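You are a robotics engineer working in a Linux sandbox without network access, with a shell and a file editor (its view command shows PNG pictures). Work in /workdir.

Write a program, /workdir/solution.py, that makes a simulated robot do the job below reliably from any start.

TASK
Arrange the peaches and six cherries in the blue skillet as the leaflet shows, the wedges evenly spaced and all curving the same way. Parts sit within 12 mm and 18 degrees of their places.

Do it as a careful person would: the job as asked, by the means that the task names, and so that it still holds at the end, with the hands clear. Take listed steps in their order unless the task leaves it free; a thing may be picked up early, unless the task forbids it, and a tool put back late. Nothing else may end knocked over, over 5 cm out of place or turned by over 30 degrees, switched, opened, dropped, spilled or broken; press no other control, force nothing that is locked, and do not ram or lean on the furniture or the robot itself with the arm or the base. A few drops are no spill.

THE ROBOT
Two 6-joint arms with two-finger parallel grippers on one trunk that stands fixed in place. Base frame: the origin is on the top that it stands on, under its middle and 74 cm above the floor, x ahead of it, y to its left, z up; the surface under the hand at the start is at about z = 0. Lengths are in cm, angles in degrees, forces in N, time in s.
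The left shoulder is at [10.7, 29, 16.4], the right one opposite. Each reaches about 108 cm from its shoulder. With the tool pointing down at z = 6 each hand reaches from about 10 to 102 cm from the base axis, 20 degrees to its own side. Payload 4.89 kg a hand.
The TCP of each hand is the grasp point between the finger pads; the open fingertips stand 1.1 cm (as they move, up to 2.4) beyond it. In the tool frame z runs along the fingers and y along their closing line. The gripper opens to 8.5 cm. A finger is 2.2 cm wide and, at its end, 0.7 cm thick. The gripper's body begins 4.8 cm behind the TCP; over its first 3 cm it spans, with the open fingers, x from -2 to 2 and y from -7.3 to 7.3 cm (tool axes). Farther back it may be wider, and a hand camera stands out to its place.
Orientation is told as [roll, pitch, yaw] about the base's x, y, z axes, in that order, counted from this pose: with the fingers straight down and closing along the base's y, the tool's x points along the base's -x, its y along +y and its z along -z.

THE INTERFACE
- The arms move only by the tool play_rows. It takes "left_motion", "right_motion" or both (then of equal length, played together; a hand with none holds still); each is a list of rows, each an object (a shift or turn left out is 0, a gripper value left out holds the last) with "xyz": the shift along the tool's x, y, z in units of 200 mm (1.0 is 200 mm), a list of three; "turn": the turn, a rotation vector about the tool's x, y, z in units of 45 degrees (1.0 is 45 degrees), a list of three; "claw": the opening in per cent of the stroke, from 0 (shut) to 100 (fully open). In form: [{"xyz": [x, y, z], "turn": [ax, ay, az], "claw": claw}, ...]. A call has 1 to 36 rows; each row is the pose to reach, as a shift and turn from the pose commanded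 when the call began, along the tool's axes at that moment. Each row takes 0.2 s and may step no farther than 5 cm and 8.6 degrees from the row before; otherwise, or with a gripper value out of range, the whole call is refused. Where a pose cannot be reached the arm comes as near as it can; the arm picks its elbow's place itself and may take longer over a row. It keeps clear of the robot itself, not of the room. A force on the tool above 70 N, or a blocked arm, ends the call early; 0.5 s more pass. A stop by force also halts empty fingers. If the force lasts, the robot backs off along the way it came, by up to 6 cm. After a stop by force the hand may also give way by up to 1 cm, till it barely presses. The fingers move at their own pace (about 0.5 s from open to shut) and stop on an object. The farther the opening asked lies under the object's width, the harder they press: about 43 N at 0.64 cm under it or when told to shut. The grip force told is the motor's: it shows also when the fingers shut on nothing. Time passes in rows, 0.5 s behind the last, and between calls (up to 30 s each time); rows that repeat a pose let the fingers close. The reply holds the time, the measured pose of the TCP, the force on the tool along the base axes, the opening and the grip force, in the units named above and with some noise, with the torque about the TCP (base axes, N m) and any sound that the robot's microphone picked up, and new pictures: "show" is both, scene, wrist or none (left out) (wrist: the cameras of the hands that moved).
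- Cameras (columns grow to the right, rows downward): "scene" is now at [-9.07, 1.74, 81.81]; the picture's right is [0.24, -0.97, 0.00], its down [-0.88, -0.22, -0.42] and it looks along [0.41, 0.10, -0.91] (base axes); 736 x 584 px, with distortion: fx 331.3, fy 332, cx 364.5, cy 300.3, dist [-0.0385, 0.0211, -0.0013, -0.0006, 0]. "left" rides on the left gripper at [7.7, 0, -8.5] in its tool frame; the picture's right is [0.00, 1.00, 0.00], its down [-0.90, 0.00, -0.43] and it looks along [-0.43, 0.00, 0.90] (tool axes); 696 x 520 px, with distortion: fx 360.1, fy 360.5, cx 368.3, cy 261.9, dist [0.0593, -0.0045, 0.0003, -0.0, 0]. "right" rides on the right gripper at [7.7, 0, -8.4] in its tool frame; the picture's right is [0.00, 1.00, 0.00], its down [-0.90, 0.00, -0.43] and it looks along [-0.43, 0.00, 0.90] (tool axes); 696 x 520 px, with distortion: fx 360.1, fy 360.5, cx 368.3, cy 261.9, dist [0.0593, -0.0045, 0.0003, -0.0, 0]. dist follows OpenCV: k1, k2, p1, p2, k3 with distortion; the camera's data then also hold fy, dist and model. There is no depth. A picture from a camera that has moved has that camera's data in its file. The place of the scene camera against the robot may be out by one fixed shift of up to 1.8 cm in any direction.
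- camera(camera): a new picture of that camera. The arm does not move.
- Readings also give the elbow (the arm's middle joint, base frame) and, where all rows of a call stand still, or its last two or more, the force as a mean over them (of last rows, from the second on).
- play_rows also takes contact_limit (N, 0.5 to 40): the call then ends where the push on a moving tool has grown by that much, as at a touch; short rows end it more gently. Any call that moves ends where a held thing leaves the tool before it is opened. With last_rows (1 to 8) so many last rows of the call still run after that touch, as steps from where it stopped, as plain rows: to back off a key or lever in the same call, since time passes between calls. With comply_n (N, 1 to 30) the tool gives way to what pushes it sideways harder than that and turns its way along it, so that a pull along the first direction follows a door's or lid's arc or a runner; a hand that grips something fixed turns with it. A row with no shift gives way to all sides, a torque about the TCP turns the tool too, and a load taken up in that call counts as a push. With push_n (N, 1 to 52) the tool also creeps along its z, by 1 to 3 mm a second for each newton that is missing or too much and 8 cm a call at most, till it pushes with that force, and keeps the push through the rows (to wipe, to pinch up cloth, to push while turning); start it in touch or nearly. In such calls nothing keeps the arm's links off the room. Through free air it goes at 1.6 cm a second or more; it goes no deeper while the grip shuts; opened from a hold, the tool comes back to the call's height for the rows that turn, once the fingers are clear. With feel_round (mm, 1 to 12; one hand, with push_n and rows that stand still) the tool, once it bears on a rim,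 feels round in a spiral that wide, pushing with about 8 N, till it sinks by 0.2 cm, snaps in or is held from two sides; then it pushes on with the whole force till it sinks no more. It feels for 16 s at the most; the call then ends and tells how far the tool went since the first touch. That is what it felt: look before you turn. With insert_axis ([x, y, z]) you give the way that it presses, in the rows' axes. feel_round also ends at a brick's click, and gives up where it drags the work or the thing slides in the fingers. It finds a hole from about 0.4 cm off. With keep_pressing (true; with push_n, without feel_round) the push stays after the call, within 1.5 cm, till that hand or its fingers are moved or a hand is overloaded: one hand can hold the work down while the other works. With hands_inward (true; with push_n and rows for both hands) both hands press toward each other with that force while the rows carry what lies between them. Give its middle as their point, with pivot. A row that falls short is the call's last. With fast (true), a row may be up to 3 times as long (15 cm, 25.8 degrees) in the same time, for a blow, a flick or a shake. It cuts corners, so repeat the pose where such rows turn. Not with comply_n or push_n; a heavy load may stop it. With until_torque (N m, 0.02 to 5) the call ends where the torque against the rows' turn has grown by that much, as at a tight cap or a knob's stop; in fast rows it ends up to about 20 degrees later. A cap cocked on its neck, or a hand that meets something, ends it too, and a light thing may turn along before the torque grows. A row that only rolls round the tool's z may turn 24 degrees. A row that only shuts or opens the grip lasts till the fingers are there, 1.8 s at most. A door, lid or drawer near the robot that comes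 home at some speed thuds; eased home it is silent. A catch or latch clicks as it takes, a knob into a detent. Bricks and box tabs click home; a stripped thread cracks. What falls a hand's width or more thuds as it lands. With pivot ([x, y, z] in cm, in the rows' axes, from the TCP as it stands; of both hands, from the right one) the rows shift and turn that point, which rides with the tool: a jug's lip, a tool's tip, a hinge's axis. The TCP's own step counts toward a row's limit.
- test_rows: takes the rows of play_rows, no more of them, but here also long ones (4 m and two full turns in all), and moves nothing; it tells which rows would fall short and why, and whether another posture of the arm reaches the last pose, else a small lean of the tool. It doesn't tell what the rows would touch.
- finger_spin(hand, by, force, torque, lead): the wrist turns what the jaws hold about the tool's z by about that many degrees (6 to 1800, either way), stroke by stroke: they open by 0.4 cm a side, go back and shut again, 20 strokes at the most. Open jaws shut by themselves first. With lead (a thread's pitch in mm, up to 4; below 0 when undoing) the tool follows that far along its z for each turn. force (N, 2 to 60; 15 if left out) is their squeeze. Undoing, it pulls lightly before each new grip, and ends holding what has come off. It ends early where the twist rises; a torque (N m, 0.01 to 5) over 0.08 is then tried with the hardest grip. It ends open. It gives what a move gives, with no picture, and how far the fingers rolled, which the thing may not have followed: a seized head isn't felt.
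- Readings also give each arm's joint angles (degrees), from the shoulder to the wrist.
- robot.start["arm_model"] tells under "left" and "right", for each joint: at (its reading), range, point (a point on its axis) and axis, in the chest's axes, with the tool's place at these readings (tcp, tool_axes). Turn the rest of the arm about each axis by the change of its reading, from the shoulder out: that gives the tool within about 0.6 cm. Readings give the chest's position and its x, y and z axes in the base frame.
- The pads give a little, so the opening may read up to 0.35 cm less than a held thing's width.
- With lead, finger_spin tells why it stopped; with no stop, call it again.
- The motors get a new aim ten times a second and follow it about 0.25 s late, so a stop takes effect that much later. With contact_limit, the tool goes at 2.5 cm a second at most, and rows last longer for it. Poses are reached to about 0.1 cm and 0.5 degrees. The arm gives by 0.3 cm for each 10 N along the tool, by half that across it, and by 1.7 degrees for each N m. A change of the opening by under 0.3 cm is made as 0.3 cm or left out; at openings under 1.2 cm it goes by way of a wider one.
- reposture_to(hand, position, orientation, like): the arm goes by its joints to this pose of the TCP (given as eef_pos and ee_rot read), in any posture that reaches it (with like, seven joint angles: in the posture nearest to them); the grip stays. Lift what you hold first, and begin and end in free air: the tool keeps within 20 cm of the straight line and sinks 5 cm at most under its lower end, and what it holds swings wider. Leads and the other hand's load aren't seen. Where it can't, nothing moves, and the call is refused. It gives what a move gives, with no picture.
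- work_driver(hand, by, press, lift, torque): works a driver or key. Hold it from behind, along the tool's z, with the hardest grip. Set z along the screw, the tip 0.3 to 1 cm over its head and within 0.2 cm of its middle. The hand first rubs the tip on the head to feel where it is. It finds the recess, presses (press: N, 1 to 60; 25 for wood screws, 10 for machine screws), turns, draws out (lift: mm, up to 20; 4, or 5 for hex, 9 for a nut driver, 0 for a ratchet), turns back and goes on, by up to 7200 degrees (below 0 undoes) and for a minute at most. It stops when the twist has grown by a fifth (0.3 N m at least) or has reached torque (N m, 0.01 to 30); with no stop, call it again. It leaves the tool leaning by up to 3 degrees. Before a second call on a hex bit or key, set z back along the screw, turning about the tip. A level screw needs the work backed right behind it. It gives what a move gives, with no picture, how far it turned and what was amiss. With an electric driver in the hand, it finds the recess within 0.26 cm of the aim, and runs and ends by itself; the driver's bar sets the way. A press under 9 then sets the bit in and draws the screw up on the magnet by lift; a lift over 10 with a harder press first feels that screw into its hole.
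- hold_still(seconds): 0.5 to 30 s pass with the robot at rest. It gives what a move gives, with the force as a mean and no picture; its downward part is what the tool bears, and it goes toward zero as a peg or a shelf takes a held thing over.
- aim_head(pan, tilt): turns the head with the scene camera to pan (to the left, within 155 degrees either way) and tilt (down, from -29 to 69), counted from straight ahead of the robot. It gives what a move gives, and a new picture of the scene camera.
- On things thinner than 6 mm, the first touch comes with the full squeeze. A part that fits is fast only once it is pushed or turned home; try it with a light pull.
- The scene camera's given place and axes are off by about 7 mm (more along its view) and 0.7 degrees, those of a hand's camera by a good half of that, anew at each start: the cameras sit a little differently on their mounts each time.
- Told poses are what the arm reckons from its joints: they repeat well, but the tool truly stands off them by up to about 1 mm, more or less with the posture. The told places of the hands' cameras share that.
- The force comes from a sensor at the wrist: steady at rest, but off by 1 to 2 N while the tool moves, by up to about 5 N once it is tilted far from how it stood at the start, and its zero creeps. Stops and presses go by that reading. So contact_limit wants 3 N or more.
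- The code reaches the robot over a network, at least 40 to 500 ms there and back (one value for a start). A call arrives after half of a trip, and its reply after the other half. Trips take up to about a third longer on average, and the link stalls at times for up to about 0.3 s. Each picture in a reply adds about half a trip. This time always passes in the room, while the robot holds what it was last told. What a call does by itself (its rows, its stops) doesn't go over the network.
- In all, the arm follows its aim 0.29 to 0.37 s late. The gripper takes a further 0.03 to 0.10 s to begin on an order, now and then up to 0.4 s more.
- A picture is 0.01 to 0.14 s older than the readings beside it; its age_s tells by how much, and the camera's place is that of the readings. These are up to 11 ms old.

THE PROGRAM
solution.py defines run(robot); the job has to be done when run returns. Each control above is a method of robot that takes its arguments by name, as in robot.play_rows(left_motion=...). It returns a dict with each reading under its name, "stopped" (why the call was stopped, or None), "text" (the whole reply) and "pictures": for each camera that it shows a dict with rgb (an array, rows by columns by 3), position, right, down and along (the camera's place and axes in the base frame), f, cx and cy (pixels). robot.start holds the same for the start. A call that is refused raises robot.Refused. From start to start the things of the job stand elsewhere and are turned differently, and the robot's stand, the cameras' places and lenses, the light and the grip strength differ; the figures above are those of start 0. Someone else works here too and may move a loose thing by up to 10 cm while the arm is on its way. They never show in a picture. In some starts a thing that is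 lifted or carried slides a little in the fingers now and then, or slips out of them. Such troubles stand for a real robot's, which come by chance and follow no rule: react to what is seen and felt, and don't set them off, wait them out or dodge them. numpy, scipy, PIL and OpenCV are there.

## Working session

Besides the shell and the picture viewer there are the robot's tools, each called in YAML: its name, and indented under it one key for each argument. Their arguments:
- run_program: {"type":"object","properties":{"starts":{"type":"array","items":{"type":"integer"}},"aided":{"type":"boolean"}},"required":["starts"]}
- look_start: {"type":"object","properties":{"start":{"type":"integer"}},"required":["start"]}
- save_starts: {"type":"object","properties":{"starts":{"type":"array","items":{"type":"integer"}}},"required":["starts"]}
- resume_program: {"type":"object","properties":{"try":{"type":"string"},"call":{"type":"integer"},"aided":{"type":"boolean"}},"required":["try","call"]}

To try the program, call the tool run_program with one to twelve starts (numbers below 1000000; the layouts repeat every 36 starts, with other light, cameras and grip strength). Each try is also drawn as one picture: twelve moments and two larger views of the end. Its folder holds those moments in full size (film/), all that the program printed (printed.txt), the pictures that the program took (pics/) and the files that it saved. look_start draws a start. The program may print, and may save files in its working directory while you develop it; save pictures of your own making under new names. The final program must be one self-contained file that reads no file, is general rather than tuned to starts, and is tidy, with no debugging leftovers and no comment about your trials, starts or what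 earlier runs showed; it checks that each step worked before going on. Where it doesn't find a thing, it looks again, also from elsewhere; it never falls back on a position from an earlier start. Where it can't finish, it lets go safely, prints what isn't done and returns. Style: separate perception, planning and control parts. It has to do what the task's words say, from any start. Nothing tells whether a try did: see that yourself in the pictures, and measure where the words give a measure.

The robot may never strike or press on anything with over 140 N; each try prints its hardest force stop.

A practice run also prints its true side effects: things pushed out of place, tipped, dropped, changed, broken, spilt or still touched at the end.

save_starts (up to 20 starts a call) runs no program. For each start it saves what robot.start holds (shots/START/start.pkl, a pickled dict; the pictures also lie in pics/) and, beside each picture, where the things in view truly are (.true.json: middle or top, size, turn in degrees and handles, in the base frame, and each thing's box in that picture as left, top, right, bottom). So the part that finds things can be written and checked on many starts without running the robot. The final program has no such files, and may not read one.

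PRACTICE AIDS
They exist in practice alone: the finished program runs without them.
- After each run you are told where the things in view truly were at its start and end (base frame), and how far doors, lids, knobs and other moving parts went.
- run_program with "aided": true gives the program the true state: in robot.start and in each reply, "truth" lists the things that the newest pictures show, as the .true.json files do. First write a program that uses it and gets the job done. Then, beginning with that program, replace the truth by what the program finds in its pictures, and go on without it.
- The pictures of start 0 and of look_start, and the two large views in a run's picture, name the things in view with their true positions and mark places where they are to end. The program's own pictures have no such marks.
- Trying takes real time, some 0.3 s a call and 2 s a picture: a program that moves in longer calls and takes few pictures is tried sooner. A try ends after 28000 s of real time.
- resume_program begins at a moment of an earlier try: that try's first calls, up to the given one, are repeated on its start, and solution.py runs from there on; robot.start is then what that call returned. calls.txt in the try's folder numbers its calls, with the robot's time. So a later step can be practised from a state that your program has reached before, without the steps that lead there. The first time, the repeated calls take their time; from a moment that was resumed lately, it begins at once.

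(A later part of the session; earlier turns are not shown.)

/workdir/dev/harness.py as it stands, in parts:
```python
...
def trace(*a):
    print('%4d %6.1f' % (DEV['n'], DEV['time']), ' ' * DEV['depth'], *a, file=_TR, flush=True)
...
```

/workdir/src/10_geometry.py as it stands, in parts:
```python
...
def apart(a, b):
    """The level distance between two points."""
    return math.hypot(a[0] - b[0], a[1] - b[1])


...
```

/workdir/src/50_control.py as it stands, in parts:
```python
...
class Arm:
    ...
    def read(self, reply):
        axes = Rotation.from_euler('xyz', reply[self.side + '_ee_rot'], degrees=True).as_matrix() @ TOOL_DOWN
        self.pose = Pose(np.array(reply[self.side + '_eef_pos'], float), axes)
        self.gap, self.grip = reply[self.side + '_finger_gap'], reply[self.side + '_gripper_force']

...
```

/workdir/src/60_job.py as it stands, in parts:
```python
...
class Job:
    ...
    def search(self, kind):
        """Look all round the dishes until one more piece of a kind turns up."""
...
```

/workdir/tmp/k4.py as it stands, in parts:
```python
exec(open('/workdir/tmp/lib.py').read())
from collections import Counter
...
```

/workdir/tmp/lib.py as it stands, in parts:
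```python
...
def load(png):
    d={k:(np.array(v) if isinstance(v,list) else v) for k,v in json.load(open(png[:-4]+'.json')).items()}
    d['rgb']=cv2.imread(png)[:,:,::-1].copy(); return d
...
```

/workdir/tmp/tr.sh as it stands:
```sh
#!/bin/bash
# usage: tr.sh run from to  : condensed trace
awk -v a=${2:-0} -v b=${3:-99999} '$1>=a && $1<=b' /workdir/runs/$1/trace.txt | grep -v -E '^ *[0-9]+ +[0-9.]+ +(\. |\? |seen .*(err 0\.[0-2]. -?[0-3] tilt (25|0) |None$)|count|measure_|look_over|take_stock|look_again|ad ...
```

```bash
cd /workdir && awk '($1>=637 && $1<=643)||($1>=708 && $1<=714)' runs/051_start0/trace.txt | grep ' \. ' | cut -c1-130; tmp/tr.sh 051_start0 843 | grep -E "work_on.*->|TROUBLE|seen wedge\[4[0-3]\.[0-9]+ +[3-6]\." | cut -c1-150;  awk '($1>=962 && $1<=968)' runs/051_start6/trace.txt | cut -c1-190; for i in 2 3 4 5 6 7 8 9 10 11 12; do echo "e$i: $(wc -l < dev/e$i.py) $(grep -o -E 'MODES? *=.*|# .*' dev/e$i.py | head -2 | cut -c1-110 | tr '\n' ' ')"; done
```

```text
 637  720.4        . r 8 [39.68  5.38  4.35] gap 3.00 grip 0.0 F [-0.5 -1.  -0.6]  
 638  722.6        . r 11 [39.67  5.36  3.89] gap 3.00 grip 0.0 F [-0.4 -0.5  0.4] stopped in row 7 (right hand): the force on the
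 639  723.7        . r 1 [39.77  5.37  4.03] gap 3.00 grip 0.0 F [-0.2 -1.  -0.3]  
 640  725.4        . r 1 [39.76  5.37  3.96] gap 2.31 grip 0.2 F [-0.5 -0.7 -0.4]  
 641  726.6        . r 2 [39.75  5.36  3.78] gap 1.91 grip 0.1 F [-0.1 -0.9 -0.5]  
 642  727.9        . r 1 [39.8   5.42  4.01] gap 1.32 grip 3.3 F [ 0.2 -0.5  4.3]  
 643  729.3        . r 5 [39.68  5.3   6.93] gap 1.19 grip 0.1 F [-0.6 -0.2 -1.1] stopped in row 4 (right hand): the held thing le
 708  816.2        . r 8 [41.56  2.99  4.33] gap 3.04 grip 0.2 F [-0.2 -0.9 -0.2]  
 709  818.5        . r 11 [41.5   2.99  3.89] gap 3.04 grip 0.1 F [-0.3 -0.6  0.3] stopped in row 7 (right hand): the force on the
 710  819.5        . r 1 [41.56  3.    4.05] gap 3.00 grip 0.2 F [-0.1 -0.6 -0.2]  
 711  821.2        . r 1 [41.56  3.01  3.96] gap 2.31 grip 0.1 F [ 0.3 -0.8 -0.4]  
 712  822.7        . r 2 [41.5   2.91  3.85] gap 1.91 grip 0.9 F [ 0.8 -0.7  1.4]  
 713  823.9        . r 1 [41.49  2.94  3.91] gap 1.49 grip 7.1 F [ 0.4 -0.3  4.1]  
 714  825.4        . r 5 [41.44  2.92  6.92] gap 1.25 grip 0.0 F [ 0.  -1.  -0.6] stopped in row 4 (right hand): the held thing le
844  work_on left wedge[42.34 4.06 1.02]/100 roll -105 pitch -12 propped blade[[42.24 4.04 3.31] tilt 18 gap 0.0 len 4.0 -> wedge[38.4 3.35 0.9 ]/100]
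863  seen wedge[40.08 3.32 0.9 ]/-58 err 0.11 -1 tilt 24 z 1.5
866  work_on left wedge[40.08 3.32 0.9 ]/-58 swivel[[39.98 3.74 1.33] tilt 18 gap 2.7 len 0.3 -> wedge[40.08 3.32 0.9 ]/-88]
888  seen wedge[40.08 3.6 0.9 ]/-77 err 0.08 2 tilt 24 z 1.5
891  work_on left wedge[40.08 3.6 0.9 ]/-77 swivel[[40.14 4.03 1.33] tilt 18 gap 2.7 len 0.4 -> wedge[40.08 3.6 0.9 ]/-117]
913  seen wedge[40.33 3.85 0.9 ]/-113 err 0.15 1 tilt 24 z 1.5
950  TROUBLE the peach wedge slipped out of the jaws
960  seen wedge[42.2 6.76 0.9 ]/-31 err 0.91 3 tilt 66 z 2.1
980  seen wedge[41.89 5.96 0.9 ]/-35 roll 45 pitch 0 propped err 0.20 -1 tilt 66 z 2.1
1034  TROUBLE there is no way to bring a peach wedge
 962 1130.8     work_on left wedge[26.44  1.14  0.9 ]/-116 roll -120 pitch 18 propped blade[[26.29  1.23  3.14] tilt 18 gap 0.0 len 3.0 -> wedge[23.74  2.45  0.9 ]/-116]
 964 1141.2      . l 9 [27.66 -0.29 11.  ] gap 0.00 grip 32.1 F [ 1.3  1.3 -0.4]  
 964 1141.2      stroke blade[[26.29  1.23  3.14] tilt 18 gap 0.0 len 3.0 -> wedge[23.74  2.45  0.9 ]/-116]
 965 1144.5       . l 8 [27.68 -0.3   5.15] gap 0.00 grip 32.3 F [1.4 0.9 0. ]  
 966 1145.5       . l 1 [27.68 -0.3   4.97] gap 0.00 grip 31.8 F [0.5 1.6 1.3]  
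 967 1151.2       . l 24 [24.76  1.1   5.12] gap 0.00 grip 0.6 F [1.  0.9 0.4] stopped in row 24 (left hand): the force on the tool passed its limit at 76 N (the reading 
 967 1151.2       TROUBLE stopped in row 24 (left hand): the force on the tool passed its limit at 76 N (the readings are from after the stop); the commanded pose is now the measured one
 967 1151.2      TROUBLE stopped in row 24 (left hand): the force on the tool passed its limit at 76 N (the readings are from after the stop); the commanded pose is now the measured one
 967 1151.2     TROUBLE stopped in row 24 (left hand): the force on the tool passed its limit at 76 N (the readings are from after the stop); the commanded pose is now the measured one
 967 1151.2    TROUBLE stopped in row 24 (left hand): the force on the tool passed its limit at 76 N (the readings are from after the stop); the commanded pose is now the measured one
 967 1151.2   take_stock
 968 1152.8    . l 4 [24.79  1.08 11.04] gap 0.00 grip 0.1 F [0.6 1.2 0. ]  
 968 1152.8    look_over left
 968 1152.8     measure_skillet left
e2: 35 # touch tray 
e3: 30 
e4: 44 
e5: 9 
e6: 30 
e7: 44 
e8: 41 
e9: 15 
e10: 36 
e11: 28 
e12: 34 
```

```bash
cd /workdir && cat > tmp/sl2.py <<'EOF'
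exec(open('/workdir/tmp/lib.py').read())
import re,os
for f in sorted(glob.glob('/workdir/runs/*/trace.txt')):
    run=f.split('/')[-2]
    if not os.path.exists(f.replace('trace.txt','log.pkl')): continue
    L=open(f).read().split('\n'); seen=set(); log=pickle.load(open(f.replace('trace.txt','log.pkl'),'rb'))
    for i,l in enumerate(L):
        if 'slipped out' in l:
            n=int(l.split()[0])
            if n in seen: continue
            seen.add(n)
            prev=[x for x in L[max(0,i-8):i] if ' . ' in x or 'INJECT' in x][-3:]
            inj=any('INJECT' in x for x in prev)
            pos=np.array(re.search(r'\[(.*?)\]',prev[-1]).group(1).split(),float)
            before=[t for e in log if e['n']<n for t in e['truth'] or [] if t['name']=='peach wedge']
            w=[e for e in log if e['n']<n][-1]['world']
            known=[p[1] for p in w['pieces']]+[t['centre'] for t in before[-40:]]
            after={tuple(t['centre']):t for e in log if n<e['n']<n+22 for t in e['truth'] or [] if t['name']=='peach wedge'}
            new=[t for c,t in after.items() if min(apart(c,k) for k in known)>0.8]
            new.sort(key=lambda t:apart(t['centre'],pos))
            print(run,n,'INJ' if inj else '   ',pos.round(0),*['d %.0f r %.1f tilt %.0f z %.1f |'%(apart(t['centre'],pos),apart(t['centre'],w['centre']),t['tilt'],t['centre'][2]) for t in new[:2]])
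EOF
python3 tmp/sl2.py
```

```text
032_start13 199     [33.  7. 11.] d 3 r 9.7 tilt 90 z 2.1 |
032_start13 413     [37. -7. 11.] d 9 r 3.9 tilt 93 z 2.2 |
032_start13 629     [28.  1.  7.] d 5 r 10.3 tilt 25 z 1.5 |
032_start13 674     [31.  5.  6.]
033_start1 126     [37. 29. 11.] d 1 r 21.8 tilt 25 z 1.1 |
041_start19 369     [38.  3. 22.] d 1 r 4.4 tilt 166 z 2.1 |
041_start19 610     [32. 18. 11.] d 7 r 17.8 tilt 87 z 1.3 |
041_start19 746     [35.  8. 11.] d 8 r 8.0 tilt 155 z 1.5 |
041_start19 1179     [35. -0.  6.]
041_start2 211     [27. 32. 18.] d 3 r 38.7 tilt 25 z 1.1 |
041_start2 570     [35. -0.  7.] d 36 r 38.8 tilt 24 z 1.0 |
041_start21 100     [33. 23.  6.]
041_start21 174     [28. -8. 11.] d 10 r 9.9 tilt 25 z 1.5 |
041_start21 228     [29.  9. 11.] d 7 r 17.5 tilt 25 z 0.6 |
041_start21 861     [28. 37. 18.] d 6 r 34.7 tilt 25 z 1.1 |
041_start33 924     [28. 39. 26.] d 8 r 42.9 tilt 60 z 1.7 |
041_start34 1751     [26. 32. 11.]
041_start35 440     [32. 23. 11.] d 0 r 26.0 tilt 25 z 1.1 |
041_start35 547     [28. 41. 11.] d 4 r 40.7 tilt 25 z 1.1 |
041_start35 641     [28. 20. 11.] d 2 r 26.5 tilt 25 z 1.1 |
041_start35 677     [27. -3.  8.] d 3 r 8.1 tilt 25 z 1.5 |
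047_start19 132     [37. 33. 11.] d 5 r 30.5 tilt 42 z 1.8 |
047_start21 266     [24. -8. 11.] d 3 r 7.7 tilt 25 z 1.5 |
047_start21 1041     [22. -3. 11.] d 4 r 8.2 tilt 155 z 1.5 |
047_start21 1073     [23.  2. 11.] d 2 r 7.9 tilt 155 z 1.5 |
051_start0 126 INJ [ 38. -10.  11.] d 24 r 17.4 tilt 170 z 1.0 |
051_start0 181 INJ [43. -3. 11.] d 35 r 35.9 tilt 24 z 1.1 |
051_start0 226 INJ [43. -3. 11.] d 5 r 9.0 tilt 24 z 1.5 |
051_start0 414 INJ [43. -3. 11.] d 38 r 38.8 tilt 24 z 1.1 |
051_start0 449 INJ [43. -3. 11.] d 2 r 7.4 tilt 24 z 1.5 | d 9 r 10.7 tilt 121 z 2.2 |
051_start0 643     [40.  5.  7.]
051_start0 714     [41.  3.  7.]
051_start0 950 INJ [43. -3. 11.] d 9 r 11.3 tilt 66 z 2.1 |
051_start19 112 INJ [41.  3. 11.] d 13 r 9.7 tilt 24 z 1.5 |
051_start19 498 INJ [28. 11. 11.] d 11 r 17.0 tilt 90 z 1.2 |
051_start19 553 INJ [38. -0. 11.] d 46 r 38.4 tilt 25 z 1.1 |
051_start19 622 INJ [33. -1. 11.] d 13 r 7.5 tilt 25 z 1.5 | d 17 r 10.0 tilt 155 z 1.5 |
051_start19 708 INJ [30. 36. 11.] d 27 r 9.0 tilt 60 z 2.1 |
051_start6 126 INJ [37. 16. 11.] d 1 r 20.4 tilt 10 z 1.6 |
051_start6 173 INJ [ 33. -10.  11.] d 19 r 16.7 tilt 25 z 0.6 | d 29 r 22.2 tilt 25 z 1.1 |
051_start6 220 INJ [ 33. -10.  11.] d 22 r 15.1 tilt 155 z 0.6 |
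051_start6 277 INJ [ 28. -11.  11.] d 17 r 8.8 tilt 25 z 1.5 |
051_start6 405 INJ [38. -3. 11.] d 17 r 17.2 tilt 155 z 0.6 |
051_start6 501 INJ [38. -3. 11.] d 9 r 10.6 tilt 25 z 1.5 |
051_start6 579     [27.  4. 11.] d 3 r 6.9 tilt 60 z 2.1 |
```

```bash
cd /workdir && ls runs | head -60 | tr '\n' ' '; echo; sed -n 1,44p dev/e4.py | cut -c1-170; ls runs/00[3-9]*/ | head -30
```

```text
002_start1 004_start0 005_start0 006_start0 007_start0 007_start3 007_start4 008_start4 009_start0 009_start13 010_start0 010_start13 010_start15 011_start0 011_start15 012_start0 013_start0 014_start0 014_start15 015_start0 015_start13 015_start15 015_start26 016_start0 016_start15 017_start0 018_start15 019_start0 019_start15 020_start34 021_start0 021_start34 022_start0 022_start15 022_start49 023_start0 023_start15 023_start49 024_start0 024_start49 025_start0 026_start0 026_start49 027_start0 027_start49 028_start0 029_start19 029_start34 029_start7 030_start13 031_start0 031_start13 032_start13 032_start15 032_start26 033_start1 033_start2 033_start5 034_start2 035_start13 
def wedges(robot, cases):
    L = Arm(robot,'left')
    T = robot.start['truth']
    L.move(L.p+[0,0,8],free=True); L.move([36,28,20],free=True)
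    W = [t for t in T if t['name']=='peach wedge']
    for t, (phi,h,g) in zip(W, cases):
        c = np.array(t['centre']); y = t['yaw']
        rpy=(phi,0,y); R=rot_of(rpy); ey=np.array([-math.sin(math.radians(y)),math.cos(math.radians(y)),0])
        def tcp(g):
            mid = np.array([c[0],c[1],0])+ey*0.3
            mid[2] = 0.5+h+(g/2+0.7)*abs(math.sin(math.radians(phi)))
            return mid - R[:,2]*tip(g)
        L.move(tcp(3.2)+[0,0,3],rpy,gap=3.2,free=True)
        L.move(tcp(3.2),rpy,step=1)
        L.play([(tcp(3.2),R,2.2),(tcp(2.2),R,2.2),(tcp(2.2),R,2.2),(tcp(g),R,2.2),(tcp(g),R,2.2),(tcp(g),R,g),(tcp(g),R,g)])
        a=(L.gap,L.grip,L.F[2],round(L.p[2]-tcp(g)[2],2))
        L.move(tcp(g)+[0,0,3],rpy,step=1)
        b=(L.gap,L.grip)
        L.play([(tcp(g)+[0,0,1],R),(tcp(g)+[0,0,0.1],R),(tcp(g)+[0,0,0.1],R),(tcp(g)+[0,0,0.2],R,2.8),(tcp(2.8)+[0,0,1],R),(tcp(2.8)+[0,0,4],R)])
        print('RES',phi,h,g,'closed',a,'lifted',b)
    L.move([36,28,20]); r=L.shot('end')
    for t in W: print('END',t['centre'],t['yaw'],near(r,np.array(t['centre'])))
def others(robot):
    A = Arm(robot,'right'); T = robot.start['truth']
    A.move(A.p+[0,0,8],free=True); A.move([30,-8,20],free=True,gap=0)
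    A.move([32,-8,4.6],free=True)
    A.move([32,-8,2.6],step=0.08,contact_limit=3,tag='caramel'); print(A.p)
    A.move([32,-8,12],free=True)
    C=[t for t in T if t['name']=='candied cherry']
    H=[t for t in T if t['name']=='peach half'][0]
    for t,top,g0,h in [(H,4,5.9,0.8)]+[(c,f,2.1,0.2) for c,f in zip(C,(2,5,9,15,25))]:
        c=np.array(t['centre']); p=np.array([c[0],c[1],0.5+h+tip(g0-0.3)]); R=rot_of((0,0,0))
        A.move([c[0],c[1],12],gap=g0+1,free=True); A.move(p+[0,0,2],free=True); A.move(p,step=1)
        for g in np.arange(g0,0.5,-0.08):
            A.play([(p,R,g+0.4)]*2+[(p,R,g)]*2,tag='g%.2f'%g)
            if A.grip>top: break
        A.move(p+[0,0,3],step=1,tag='lift'); print(near(A.shot('lift'),c))
        A.move(p+[0,0,0.05],step=1); A.move(p,gap=g0+0.6); A.move(p+[0,0,6],free=True); print(c,near(A.shot('after'),c))
def run(robot):
    x = robot.start['left_eef_pos'][0]
    if abs(x-55.7)<0.1: wedges(robot,[(-25,0.05,g) for g in (1.7,1.6,1.5,1.4,1.3,1.2,1.1)]+[(-30,0.05,g) for g in (1.5,1.35,1.2)])
    elif abs(x-56.76)<0.1: wedges(robot,[(-25,0.25,g) for g in (1.5,1.4,1.3,1.2,1.1)]+[(-30,0.25,g) for g in (1.4,1.3,1.2,1.1,1.0)])
    else: others(robot)
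    dump()
runs/004_start0/:
calls.txt
film
film.png
log.pkl
pics
printed.txt
solution.py

runs/005_start0/:
calls.txt
film
film.png
log.pkl
pics
printed.txt
solution.py

runs/006_start0/:
calls.txt
film
film.png
log.pkl
pics
printed.txt
solution.py

runs/007_start0/:
calls.txt
film
```

```bash
cd /workdir && cat dev/e3.py | cut -c1-200; head -40 runs/005_start0/printed.txt | cut -c1-170; echo ...; cat dev/e38.py | cut -c1-200; tail -n 12 runs/048_start0/printed.txt | cut -c1-160
```

```text
def run(robot):
    L, Rr = Arm(robot,'left'), Arm(robot,'right')
    T = robot.start['truth']
    L.move(L.p+[0,0,8],free=True); L.move([36,31,20],free=True)
    W = [t for t in T if t['name']=='peach wedge']
    for t, (phi,h) in zip(W[1:5]+W[7:9], ((0,0.02),(-8,0.05),(-15,0.05),(-22,0.05),(-30,0.05),(10,0.05))):
        c = np.array(t['centre']); y = t['yaw']
        print('wedge', c, y, 'phi', phi, 'h', h)
        rpy=(phi,0,y); R=rot_of(rpy); ey=np.array([-math.sin(math.radians(y)),math.cos(math.radians(y)),0])
        def tcp(g):
            mid = np.array([c[0],c[1],0])+ey*0.25
            mid[2] = 0.5+h+(g/2+0.7)*abs(math.sin(math.radians(phi)))
            return mid - R[:,2]*tip(g)
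        L.move(tcp(3.6)+[0,0,4],rpy,gap=3.6,free=True)
        L.move(tcp(3.6)+[0,0,1],rpy,free=True)
        L.move(tcp(3.6),rpy,step=1,tag='down')
        L.shot('pre')
        L.move(tcp(2.9),rpy,gap=2.9)
        for g in np.arange(2.55,1.0,-0.08):
            L.play([(tcp(g),R,g+0.4)]*2+[(tcp(g),R,g)]*2,tag='g%.2f'%g if g<2.5 else None)
            if L.grip>2.0: break
        print(near(L.shot('grip'),c))
        L.move(tcp(g)+[0,0,4],rpy,step=1,tag='lift')
        L.move(tcp(g)+[8,0,8],rpy); L.move(tcp(g)+[0,0,4],rpy,tag='back')
        print(near(L.shot('lift'),c))
        L.move(tcp(g)+[0,0,0.1],rpy,step=1,tag='down')
        L.move(tcp(3.2)+[0,0,0.1],rpy,gap=3.2)
        L.move(tcp(3.2)+[0,0,4],rpy,free=True)
        print(near(L.shot('after'),c))
    dump()
left None to [55.7  45.7  33.87] (0, 0, 0) -> [55.66 45.66 33.92] [0.1, -0.1, -0.1] gap 8.51 grip 0.1 F [0.0, 0.1, 0.0] q [-19.8, -1.7, 0.0, 92.9, 91.3, 90.1, -19.9] None
left None to [36 31 20] (0, 0, 0) -> [36.01 30.97 19.98] [0.1, -0.2, -0.1] gap 8.51 grip 0.0 F [0.3, 0.2, 0.4] q [-4.6, -26.4, 0.0, 131.6, 105.4, 90.1, -4.7] None t 4.2
right None to [56.09 -1.76 32.53] (0, 0, 0) -> [56.05 -1.78 32.56] [0.0, 0.0, 0.0] gap 8.51 grip 0.1 F [0.2, -0.3, -0.3] q [26.8, 18.6, 0.0, 71.2, 89.9, 90.0, 26.7] None 
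right None to [ 35 -23  32] (0, 0, 0) -> [ 34.95 -23.    32.01] [0.0, -0.1, 0.0] gap 8.51 grip 0.2 F [0.4, 0.2, 0.2] q [10.5, -24.0, 0.0, 112.6, 88.6, 90.0, 10.5] None t 
left None to [37.5 30.5  4. ] (0, 0, 0) -> [37.5  30.47  4.05] [0.1, 0.0, -0.2] gap 3.04 grip 0.2 F [0.8, -0.1, 0.3] q [-3.4, -5.3, 0.0, 146.3, 141.0, 90.1, -3.5] None t 
left None to [37.5 33.3  4. ] (0, 0, 90) -> [37.5  33.29  4.03] [-0.2, 0.0, 90.0] gap 0.0 grip 31.4 F [0.0, -0.8, 0.3] q [-8.8, -6.8, 0.0, 147.6, 141.0, 89.9, 81.2] None 
left None to [38.1 30.6  4. ] (0, 0, 0) -> [38.08 30.59  4.  ] [0.2, 0.3, -0.2] gap 0.0 grip 31.3 F [0.4, 0.2, 0.2] q [-3.4, -4.2, 0.0, 145.4, 140.9, 90.2, -3.7] None t 1
left None to [38.1 30.6  2.4] (0, 0, 0) -> [38.14 30.58  2.9 ] [0.2, 0.3, -0.1] gap 0.0 grip 31.0 F [1.0, -0.2, 1.0] q [-3.5, -2.1, 0.0, 146.1, 143.8, 90.2, -3.6] stopped
time: 20.7
left_eef_pos: [38.14, 30.58, 2.9]
left_ee_rot: [0.2, 0.3, -0.1]
left_wrist_force: [1.0, -0.2, 1.0]
left_wrist_torque: [0.06, 0.15, -0.02]
left_finger_gap: 0.0
left_gripper_force: 31.0
left_joint angles: [-3.5, -2.1, 0.0, 146.1, 143.8, 90.2, -3.6]
left_elbow: [4.5, 41.21, 58.9]
right_eef_pos: [34.99, -22.97, 32.02]
right_ee_rot: [0.0, 0.0, 0.0]
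right_wrist_force: [-0.1, 0.0, 0.1]
right_wrist_torque: [0.01, -0.01, 0.0]
right_finger_gap: 8.51
right_gripper_force: 0.1
right_joint angles: [10.5, -23.9, 0.0, 112.5, 88.6, 90.0, 10.5]
right_elbow: [-11.09, -44.49, 55.3]
left joints allow a turn about the tool's z of: [170.0, -170.0]
chest position: [-0.01, 0.0, 16.41]
chest axes: [[1.0, 0.0, 0.0], [0.0, 1.0, 0.0], [0.0, 0.0, 1.0]]
head pan, tilt: [14.1, 65.2]
stopped in row 13 (left hand): the force on the tool changed by as much as was asked; the commanded pose now lies on the row's line, as far along as the tool got
left None to [38.1 30.6  6. ] (0, 0, 0) -> [38.01 30.57  6.  ] [-0.2, -0.4, -0.1] gap 0.0 grip 30.7 F [0.5, -0.2, 0.3] q [-3.8, -8.2, 0.0, 144.4, 136.6, 89.8, -3.9] None 
wedge [34.2 37.   1.1] -8.0 h 0.1
left None to [34.2 37.   7. ] (0, 0, -8.0) -> [34.06 36.99  6.95] [-0.4, -0.3, -7.7] gap 3.99 grip 0.1 F [0.8, -0.2, 0.5] q [-18.4, -21.0, 0.0, 150.6, 129.7, 89.5, -26.1]
left None to [34.2  37.    2.96] (0, 0, -8.0) -> [34.07 37.    2.9 ] [-0.3, -0.3, -7.8] gap 3.99 grip 0.1 F [0.9, -0.3, 0.5] q [-18.3, -12.6, 0.0, 154.3, 141.9, 89.6, -26
left g3.00 to [34.2  37.    2.96] (0, 0, -8.0) -> [34.07 37.    2.91] [-0.3, -0.3, -7.8] gap 3.0 grip 0.0 F [1.1, -0.2, 0.3] q [-18.3, -12.6, 0.0, 154.3, 141.9, 89.6, -26
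left g2.68 to [34.2  37.    2.96] (0, 0, -8.0) -> [34.08 37.    2.91] [-0.3, -0.3, -7.8] gap 2.67 grip 0.1 F [0.8, -0.2, 0.4] q [-18.3, -12.6, 0.0, 154.3, 141.9, 89.6, -2
left g2.36 to [34.2  37.    2.96] (0, 0, -8.0) -> [34.08 37.    2.93] [-0.3, -0.3, -7.7] gap 2.41 grip 0.4 F [0.9, -0.9, 1.0] q [-18.3, -12.6, 0.0, 154.3, 141.8, 89.6, -2
left g2.04 to [34.2  37.    2.96] (0, 0, -8.0) -> [34.12 37.01  3.15] [-0.4, -0.3, -7.7] gap 2.11 grip 5.2 F [-1.2, 0.1, 6.0] q [-18.4, -13.0, 0.0, 154.1, 141.1, 89.5, -2
left g1.72 to [34.2  37.    2.96] (0, 0, -8.0) -> [34.12 36.94  3.15] [-0.3, -0.2, -7.8] gap 1.95 grip 8.6 F [-1.6, -0.7, 6.6] q [-18.1, -12.9, 0.0, 153.9, 141.0, 89.6, -
left g1.40 to [34.2  37.    2.96] (0, 0, -8.0) -> [34.25 36.96  3.44] [-0.7, -0.4, -7.6] gap 1.65 grip 11.9 F [0.2, 2.8, 6.7] q [-18.5, -13.6, 0.0, 153.7, 140.2, 89.1, -2
...

import pickle
def run(robot):
    rng=np.random.default_rng(int(robot.start['left_eef_pos'][0]*100))
    L=Arm(robot,'left'); R=Arm(robot,'right'); K=L.kinematics
    R.move([hover(R.aim,33)]); R.travel(R.rest); L.move([hover(L.aim,30)]); L.travel(Pose(np.array([42,32,20.]),tool_axes(0)),3.0)
    D=[]
    while len(D)<500:
        r=rng.uniform(13,34); b=rng.uniform(-50,30); z=rng.choice([3,3,11,11,18,26,26]); tilt=rng.choice([0,18,26,35]); toward=b+rng.uniform(-180,180)
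        pose=Pose(K.base+r*heading(b)+UP*z,tool_axes(rng.uniform(-180,180),tilt,toward))
        if K.leeway(pose)<-2: continue
        far=Pose(K.base+46*heading(b)+UP*z,pose.R)
        way=K.between(L.aim,far)+[Pose(far.p+(pose.p-far.p)*s,pose.R) for s in (0.4,0.7,0.9,1)]
        text=robot.test_rows(**L.rows(way))['text']
        D.append((pose.p,pose.R,len(way),text))
    pickle.dump((robot.start['arm_model']['left'],robot.start['chest position'],D),open('D.pkl','wb'))
```

```bash
cd /workdir && grep -l -i -E "end.?to.?end|lengthw|horn|gap=7|7\.0|6\.[5-9]" dev/e*.py | tr '\n' ' '; echo; for r in runs/0{06,08,09,10,11,12,13,14,15,16,17,18,19,22,23,24,25,26,27,28}_*; do echo "$r: $(grep -v -E '^\s*$' $r/printed.txt | tail -n 2 | cut -c1-110 | tr '\n' '|')"; done | head -50
```

```text
dev/e15.py dev/e16.py dev/e19.py dev/e20.py dev/e21.py dev/e22.py dev/e23.py dev/e24.py dev/e25.py dev/e32.py dev/e34.py dev/e35.py dev/e36.py dev/e37.py dev/e39.py dev/e4.py dev/e40.py dev/e5.py 
runs/006_start0: l down err [0.04 0.01 0.07] gap 2.11 grip 0.9 F [1.0, -0.4, 1.5] |['peach wedge', [40.9, 24.4, 1.1], [6.2, 2.6, 2.1], -15.0, 22]|
runs/008_start4: [26.5, 19.8, 3.6] (-25, 0, -12) {'stopped': None, 'text': 'every row is in reach', 'every row is in reach': ''|[31, -46, 3] (0, 0, 0) {'stopped': None, 'text': 'left hand would fall short: row 1 (row 1: the arm would meet|
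runs/009_start0: RES -33 0.3 1.70:0.0/0 1.64:0.1/0 1.58:0.0/0 1.52:0.2/1 1.46:0.1/0 1.40:0.3/1 1.34:0.5/1 1.28:0.9/3 1.22:2.3/4|END [25, 25, 25, 56, 25, 25, 25, 25, 25, 25]|
runs/009_start13: RES -33 0.3 1.70:0.2/1 1.64:0.0/1 1.58:0.1/1 1.52:0.1/1 1.46:0.1/2 1.40:1.1/2 1.34:1.0/3 1.28:1.1/3 1.22:2.1/4|END [25, 20, 25, 23, 25, 25, 23, 23, 25, 25]|
runs/010_start0: RES -25 0.15 0.12 cycle 1.72:0.1 1.67:0.0 1.62:1.0 1.50:2.1 1.50:2.4 1.50:2.5 1.50:0.0!|END [25, 21, 25, 21, 21, 21, 25, 25, 25, 20]|
runs/010_start13: RES -25 0.15 0 cycle 1.72:0.1 1.67:0.1 1.62:1.0 1.62:1.2 1.62:1.1 1.62:0.5 1.62:1.5|END [25, 25, 23, 25, 25, 25, 25, 25, 23, 25]|
runs/010_start15: RES -25 0.15 0.06 carry 1.72:0.1 1.67:0.0 1.62:0.0 1.57:0.5 1.52:2.4 1.46:2.8 1.46:2.4 1.46:2.8 1.46:2.8 1.46:|END [25, 23, 25, 25, 25, 25, 25, 25, 25, 25]|
runs/011_start0: RES -20 0.15 -0.08 1.85:0.1/1 1.80:0.1/1 1.75:0.0/1 1.70:0.1/1 1.65:1.4/1 1.73:2.9/1 1.73:31.4/1 1.73:0.0/0 1.|END [22, 23, 21, 19, 24, 19, 20, 25, 24, 18]|
runs/011_start15: RES -20 0.15 -0.05 1.85:0.0/1 1.80:0.0/1 1.75:0.0/0 1.70:0.3/1 1.65:0.8/0 1.70:7.7/1 1.70:7.5/1 1.70:7.8/1 1.7|END [25, 24, 25, 25, 24, 25, 25, 25, 24, 25]|
runs/012_start0:   odd []|  dt [3.2  3.2  3.3  3.45 3.9  4.1 ]|
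runs/013_start0: RES -25 0.15 g1.45 3 0 21 1.45/0.0/2.7 h1.45/0.3 h1.45/0.0 h1.45/0.1|END [19, 19, 19, 20, 21, 21, 18, 20, 14, 21]|
runs/014_start0: RES g1.24 w2.4 n1 F [9.7 9.7 9.7] gap 1.49 1.49/9.7/23 .. 1.49/9.7/23|END [20, 20, 25, 25, 25, 25, 25, 25, 24, 24]|
runs/014_start15: RES g1.24 w2.4 n3 F [ 8.1  8.9 10.4] gap 1.54 1.52/8.1/24 .. 1.52/8.1/24 1.57/8.9/24 1.52/10.4/23|END [23, 20, 25, 24, 25, 25, 25, 25, 25, 25]|
runs/015_start0: RES shut 34.8 n 43 dent 5 not lifted 5|
runs/015_start13: RES shut 21.5 n 69 dent 0 not lifted 1|
runs/015_start15: RES shut 22.2 n 41 dent 1 not lifted 9|
runs/015_start26: RES shut 27.5 n 57 dent 1 not lifted 10|
runs/016_start0:     raise Refused(got["refused"])|Refused: row 1 steps farther than a row can; nothing moved|
runs/016_start15:     raise Refused(got["refused"])|Refused: row 1 steps farther than a row can; nothing moved|
runs/017_start0: L (24, 29) 5 0 hort: row 2, 3 (row 2: meet the robot's body; short by 3.2 cm and 9.0 deg; no clear posture rea|L (24, 29) 5 180 hort: row 1, 2, 3 (row 1: meet the robot's body; short by 1.6 cm and 11.0 deg; no clear postu|
runs/018_start15:     raise Refused(got["refused"])|Refused: row 1 steps farther than a row can; nothing moved|
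runs/019_start0: W8 fl 0.60/2 h 0.16 5.55:5.54/3.7! up0.1/z1.1/t25 5.55:5.71/4.5 up0.1/z1.1/t25 5.55:5.68/6.0 up0.0/z1.1/t25|W9 fl 0.61/2 h 0.25 5.50:5.61/6.2 up0.2/z1.1/t25 5.50:5.68/5.3 up0.0/z1.1/t25 5.50:5.61/5.5 up0.0/z1.1/t25|
runs/019_start15: W8 fl 0.61/1 h 0.20 5.55:5.73/4.3 up0.0/z1.1/t25 5.55:5.73/3.9 up0.0/z1.1/t25 5.55:5.68/2.3 up0.1/z1.1/t25|W9 fl 0.58/1 h 0.23 5.50:5.63/2.6! up0.1/z1.1/t25 5.50:5.68/5.2 up0.0/z1.1/t25 5.50:5.63/4.0 up0.0/z1.1/t25|
runs/022_start0: off-0.45 z0.45/1.2 h0.17/0.6 h0.10/1.3/0.1 1.49/9.4/1.3 up 9.7 z4.1 t24 | off-0.20 z0.45/0.8 h0.20/0.2 h0.11/0|off-0.20 z0.46/1.5 h0.12/0.4 h0.21/0.9/0.1 1.45/11.0/0.8 up 10.3 z4.0 t24 | off0.45 z0.44/1.0 h0.12/0.6 h0.21/|
runs/022_start15: off-0.20 z0.45/1.1 h0.11/0.0 h0.17/0.0/0.1 1.52/7.9/0.7 up 9.1 z4.0 t25 | off-0.45 z0.45/0.9 h0.10/0.3 h0.24/0|off-0.45 z0.43/0.8 h0.14/-0.2 h0.20/0.3/0.1 1.52/8.1/0.7 up 8.4 z4.1 t25 | off0.20 z0.44/1.3 h0.15/-0.4 h0.16/|
runs/022_start49: off-0.45 z0.44/1.1 h0.20/0.1 h0.10/0.1/0.1 1.49/9.2/0.1 up 9.0 z4.1 t24 | off-0.20 z0.47/0.9 h0.20/0.1 h0.11/0|off0.20 z0.46/0.2 h0.22/-0.2 h0.10/0.3/0.0 1.43/8.7/2.7 up 9.2 z4.1 t24 | off-0.20 z0.45/1.2 h0.18/-0.4 h0.12/|
runs/023_start0: half 34.4 0.4 166 4.9:5.08/8.6w165 4.9:5.12/6.7w167 4.9:5.12/7.7w166 4.9:4.92/0.1w149 4.9:4.92/0.0w149 5.0:5.0|half 34.4 1.0 180 4.7:4.95/10.1w176 4.7:4.95/9.1w175 4.7:4.95/8.7w176 4.7:4.95/7.9w177 4.7:4.95/7.8w176 4.7:4.|
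runs/023_start15: half 23.0 0.4 170 4.9:5.12/6.9w168 4.9:5.12/6.2w170 4.9:5.12/5.3w170 4.9:5.09/5.3w170 4.9:5.09/5.7w169 5.0:5.1|half 23.0 1.0 173 4.7:4.96/9.0w171 4.7:4.99/7.6w172 4.7:4.96/9.3w169 4.7:4.96/7.9w170 4.7:4.96/8.2w170 4.7:4.9|
runs/023_start49: half 26.6 0.4 159 4.9:5.12/6.3w158 4.9:4.87/0.0w148 4.9:4.96/0.9w148 4.9:4.96/0.4w148 4.9:4.96/0.1w149 5.0:5.0|half 26.6 1.0 167 4.7:4.96/11.2w168 4.7:4.87/7.5w163 4.7:4.77/1.3w154 4.7:4.71/0.0w137 4.7:4.77/0.5w149 4.7:4.|
runs/024_start0:   spin time: 122.2 left_eef_pos: [36.97, 47.97, 32.98] left_ee_rot: [0.1, -0.1, -0.1] left_wrist_force: [0.8, |half 33.4 0.9 183 (-6, 4):3.60/0.1 up 3.60/0.1 z1.7 w93 | (-30, 4):3.56/0.2 up 3.56/0.0 z1.7 w76 | (-200, 5):0|
runs/024_start49:   spin time: 128.7 left_eef_pos: [36.93, 47.93, 32.97] left_ee_rot: [0.0, 0.0, 0.0] left_wrist_force: [0.0, 0.|half 26.6 0.9 167 (-6, 4):4.87/0.0 up 4.87/0.0 z1.7 w137 | (-30, 4):3.60/0.0 up 3.60/0.0 z1.7 w139 | (-200, 5)|
runs/025_start0: ch 1,1.56:1.75/7.8>1.75/8.1 1,1.59:1.75/5.6>1.75/5.9 1,1.62:1.75/4.8>1.75/4.3 1,1.62:1.75/4.5>1.75/3.9 1,1.65:|ch 2,1.56:1.75/5.8>1.75/5.7 2,1.59:1.75/4.6>1.75/4.9 2,1.62:1.75/4.4>1.75/4.8 2,1.62:1.75/4.2>1.75/4.3 2,1.65:|
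runs/026_start0:   STOP stopped in row 4 (right hand): the held thing left the tool; the commanded pose is now the measured one|ch mode 5 n 4 dt 1.70 mean [1.68 1.79 3.12] last [1.68 1.72 0.  ]|
runs/026_start49: ch mode 3 n 1 dt 2.10 mean [1.57 1.55 0.  ] last [1.57 1.55 0.  ]|ch mode 5 n 20 dt 1.80 mean [1.64 1.7  1.5 ] last [1.66 1.71 0.8 ]|
runs/027_start0: ch mode 5 n 15 dt 2.80 mean [1.66 1.65 6.85] last [1.64 1.68 2.  ]|ch mode 1 n 1 dt 2.00 mean [1.69 1.68 0.  ] last [1.69 1.68 0.  ]|
runs/027_start49: ch mode 1 n 1 dt 2.20 mean [1.57 1.71 0.  ] last [1.57 1.71 0.  ]|ch mode 2 n 6 dt 2.40 mean [1.63 1.68 2.7 ] last [1.65 1.71 0.3 ]|
runs/028_start0:       ~~~~~~~~~~~~~~~~~~~~~~~~~~~~~~~~~~~~~~~~~~~~~~~~~^^^|IndexError: list index out of range|
```

```bash
cd /workdir && ls && ls tmp | head -100 && wc src/*.py && cp -r src tmp/src_v5 && cat tmp/build.sh && cat dev/harness.py
```

```text
dev
pics
runs
shots
solution.py
src
start0
tmp
R.pkl
S.pkl
S2.pkl
a.png
b.png
ba.py
build.sh
c1.py
c2.py
c3.py
c4.py
cal_031_start0_left.pkl
cal_031_start0_right.pkl
cal_031_start13_left.pkl
cal_031_start13_right.pkl
col.py
ed.py
ed1.py
ed2.py
ed3.py
ed4.py
g1.py
g2.py
geo.py
k1.py
k2.py
k3.py
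k4.py
kin.py
lay.py
leaf.py
leaf2.py
leaflets.pkl
lib.py
m_left_0.png
m_left_1.png
m_left_2.png
m_right_0.png
m_right_1.png
m_right_2.png
m_scene_0.png
m_scene_1.png
m_scene_2.png
m_scene_3.png
m_scene_4.png
m_scene_5.png
mk.sh
montage.py
n1.py
n2.py
o1.txt
o2.txt
o_0.png
o_1.png
p1.py
p15.py
p2.py
p3.py
p4.py
p5.py
reach2.py
s1.py
s2.py
s3.py
self.pkl
sl.py
sl2.py
src_v1
src_v2
src_v3
src_v4
sz.py
t1.py
t2.py
t3.py
t4.py
tr.sh
v1.py
v2.py
v3.py
v4.py
v5.py
v6.py
v7.py
  120   475  3993 src/10_geometry.py
  146   722  6097 src/20_things.py
  176  1022  8476 src/30_pictures.py
  230  1487 11899 src/35_fruit.py
  524  3356 27325 src/40_planning.py
  213  1045  9803 src/50_control.py
  360  1821 17476 src/60_job.py
 1769  9928 85069 total
#!/bin/bash
# usage: build.sh [python lines to append]
cd /workdir; cat src/*.py dev/harness.py > solution.py; [ -n "$1" ] && echo -e "$1" >> solution.py; python3 -m pyflakes solution.py 2>/dev/null; python3 -c "compile(open('solution.py').read(),'s','exec')"


# ---- dev harness
import pickle, time as _time, traceback
np.set_printoptions(precision=2, suppress=True, linewidth=200)
DEV = {'truth': [], 'n': 0, 'time': 0, 'log': [], 'depth': 0}
SEED = 0
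_TR = open('trace.txt', 'w')
def trace(*a):
    print('%4d %6.1f' % (DEV['n'], DEV['time']), ' ' * DEV['depth'], *a, file=_TR, flush=True)
INJECT = {'peach wedge': 0.0, 'cherry': 0.0, 'peach half': 0.0}
def inject(kw):
    s = 'left' if 'left_motion' in kw else 'right'; arm = getattr(DEV['job'], s); rows = kw[s + '_motion']
    far = np.linalg.norm(np.array(rows[-1]['xyz'])) > 0.4
    if arm.load and far and 'contact_limit' not in kw and arm.aim.p[2] > 10 and DEV['rng'].random() < INJECT[arm.load.name] and DEV['drops'] < 7:
        k = int(len(rows) * DEV['rng'].uniform(0.1, 1.0)); DEV['drops'] += 1
        for row in rows[k:]: row['claw'] = 100 * (arm.load.held_gap + 0.8) / 8.5
        trace('INJECTED DROP', k, len(rows))
class Spy:
    def __init__(self, robot):
        DEV['rng'] = np.random.default_rng(int(robot.start['pictures']['scene']['rgb'].sum()) + SEED); DEV['drops'] = 0
        self.r = robot; self.start = robot.start; self.Refused = robot.Refused
    def __getattr__(self, name):
        def call(**kw):
            DEV['n'] += 1
            if name == 'play_rows': inject(kw)
            r = getattr(self.r, name)(**kw)
            DEV['time'] = r.get('time', DEV['time'])
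            if r.get('pictures'):
                DEV['truth'] = r.get('truth', [])
                job = DEV.get('job')
                DEV['log'].append(dict(n=DEV['n'], cam=list(r['pictures']), truth=r.get('truth'), arms=job and {a.side: dict(misfit=a.misfit, white=a.white, p=a.pose.p, R=a.pose.R, gap=a.gap, load=a.load and a.load.name) for a in (job.left, job.right)},
                    world=job and job.world and dict(centre=job.world.skillet.centre, handle=job.world.skillet.handle, trays=list(job.world.trays), pieces=[(p.kind.name, p.at, p.yaw, p.roll, p.pitch, p.propped) for p in job.world.pieces])))
            if name == 'play_rows':
                s = 'left' if 'left_motion' in kw else 'right'
                trace('.', s[0], len(kw[s + '_motion']), np.array(r[s + '_eef_pos']), 'gap %.2f grip %.1f F' % (r[s + '_finger_gap'], r[s + '_gripper_force']), np.array(r[s + '_wrist_force']), (r['stopped'] or '')[:90], r.get('sound', ''))
            elif name == 'test_rows' and 'fall short' in r['text']:
                trace('?', r['text'][:130])
            return r
        return call
def _short(x):
    if isinstance(x, Piece): return '%s%s/%.0f' % (x.kind.name[-5:], x.at, wrap(x.yaw)) + ('' if x.lies_flat else ' roll %.0f pitch %.0f %s' % (x.roll, x.pitch, 'propped' * x.propped))
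    if isinstance(x, Stance): return '[%s s%d t%d c%.1f]' % (_short(x.piece), x.hold.spin, x.hold.tilt, x.cost)
    if isinstance(x, Stroke): return '%s[%s tilt %.0f gap %.1f len %.1f -> %s]' % ('swivel' if x.slack > 0.9 else 'scoop' if x.gap > 4 else 'fork' if x.gap else 'blade', x.poses[1].p - x.poses[1].back * 2.4, math.degrees(math.acos(min(1, x.poses[0].back[2]))), x.gap, apart(x.poses[0].p, x.poses[-1].p), _short(x.outcome))
    if isinstance(x, Arm): return x.side
    if isinstance(x, Pose): return 'P%s' % x.p
    if isinstance(x, (list, tuple)): return '<%d>' % len(x) if len(x) > 3 else '(' + ' '.join(map(_short, x)) + ')'
    if isinstance(x, (Picture, World, Planner)): return ''
    if isinstance(x, Kind): return x.name
    if isinstance(x, float): return '%.2f' % x
    return str(x)[:70]
def _err(p):
    c = [t for t in DEV['truth'] or [] if KINDS.get(t['name']) is p.kind and apart(t['centre'], p.at) < 2.5]
    t = min(c, key=lambda t: apart(t['centre'], p.at), default=None)
    return t and 'err %.2f %.0f tilt %.0f z %.1f' % (apart(t['centre'], p.at), wrap(p.yaw - t['yaw']) * (p.kind is WEDGE), t.get('tilt', 0), t['centre'][2])
def _wrap(cls, name):
    f = getattr(cls, name, None)
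    if f is None: return
    def g(self, *a, **k):
        trace(name, *map(_short, a)); DEV['depth'] += 1
        try:
            r = f(self, *a, **k)
            if isinstance(r, Piece): trace('->', _short(r), _err(r))
            elif r is False: trace('-> False')
            return r
        except Trouble as e:
            trace('TROUBLE', e); raise
        finally: DEV['depth'] -= 1
    setattr(cls, name, g)
for _n in [n for n, v in vars(Job).items() if callable(v) and n not in ('__init__', 'use', 'arm_at', 'sort_out', 'clear_hands', 'places', 'go_on', 'view', 'two_views', 'note_pieces', 'is_examined', 'forget')]: _wrap(Job, _n)
for _n in ('take', 'put', 'stroke'): _wrap(Arm, _n)
_init = Job.__init__
def _init2(self, robot): DEV['job'] = self; _init(self, robot)
Job.__init__ = _init2
KINDS = {'peach wedge': WEDGE, 'peach half': HALF, 'candied cherry': CHERRY}
_note = Job.note_pieces
def _note2(self, pictures):
    old = list(self.world.pieces); _note(self, pictures)
    for p in self.world.pieces:
        if p in old: continue
        trace('  seen', _short(p), _err(p))
    trace('  count', dict(Counter(p.kind.name for p in self.world.pieces)))
Job.note_pieces = _note2
_run = run
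def run(robot):
    t0 = _time.time()
    try: _run(Spy(robot))
    except Trouble as e: print('TROUBLE', e)
    finally:
        job = DEV['job']
        pickle.dump(DEV['log'], open('log.pkl', 'wb'))
        if job.world: print('skillet', job.world.skillet.centre[:2], '%.1f' % job.world.skillet.handle, 'real %.0f' % (_time.time() - t0), 'cpu %.0f' % _time.process_time(), 'drops', DEV['drops'])
```

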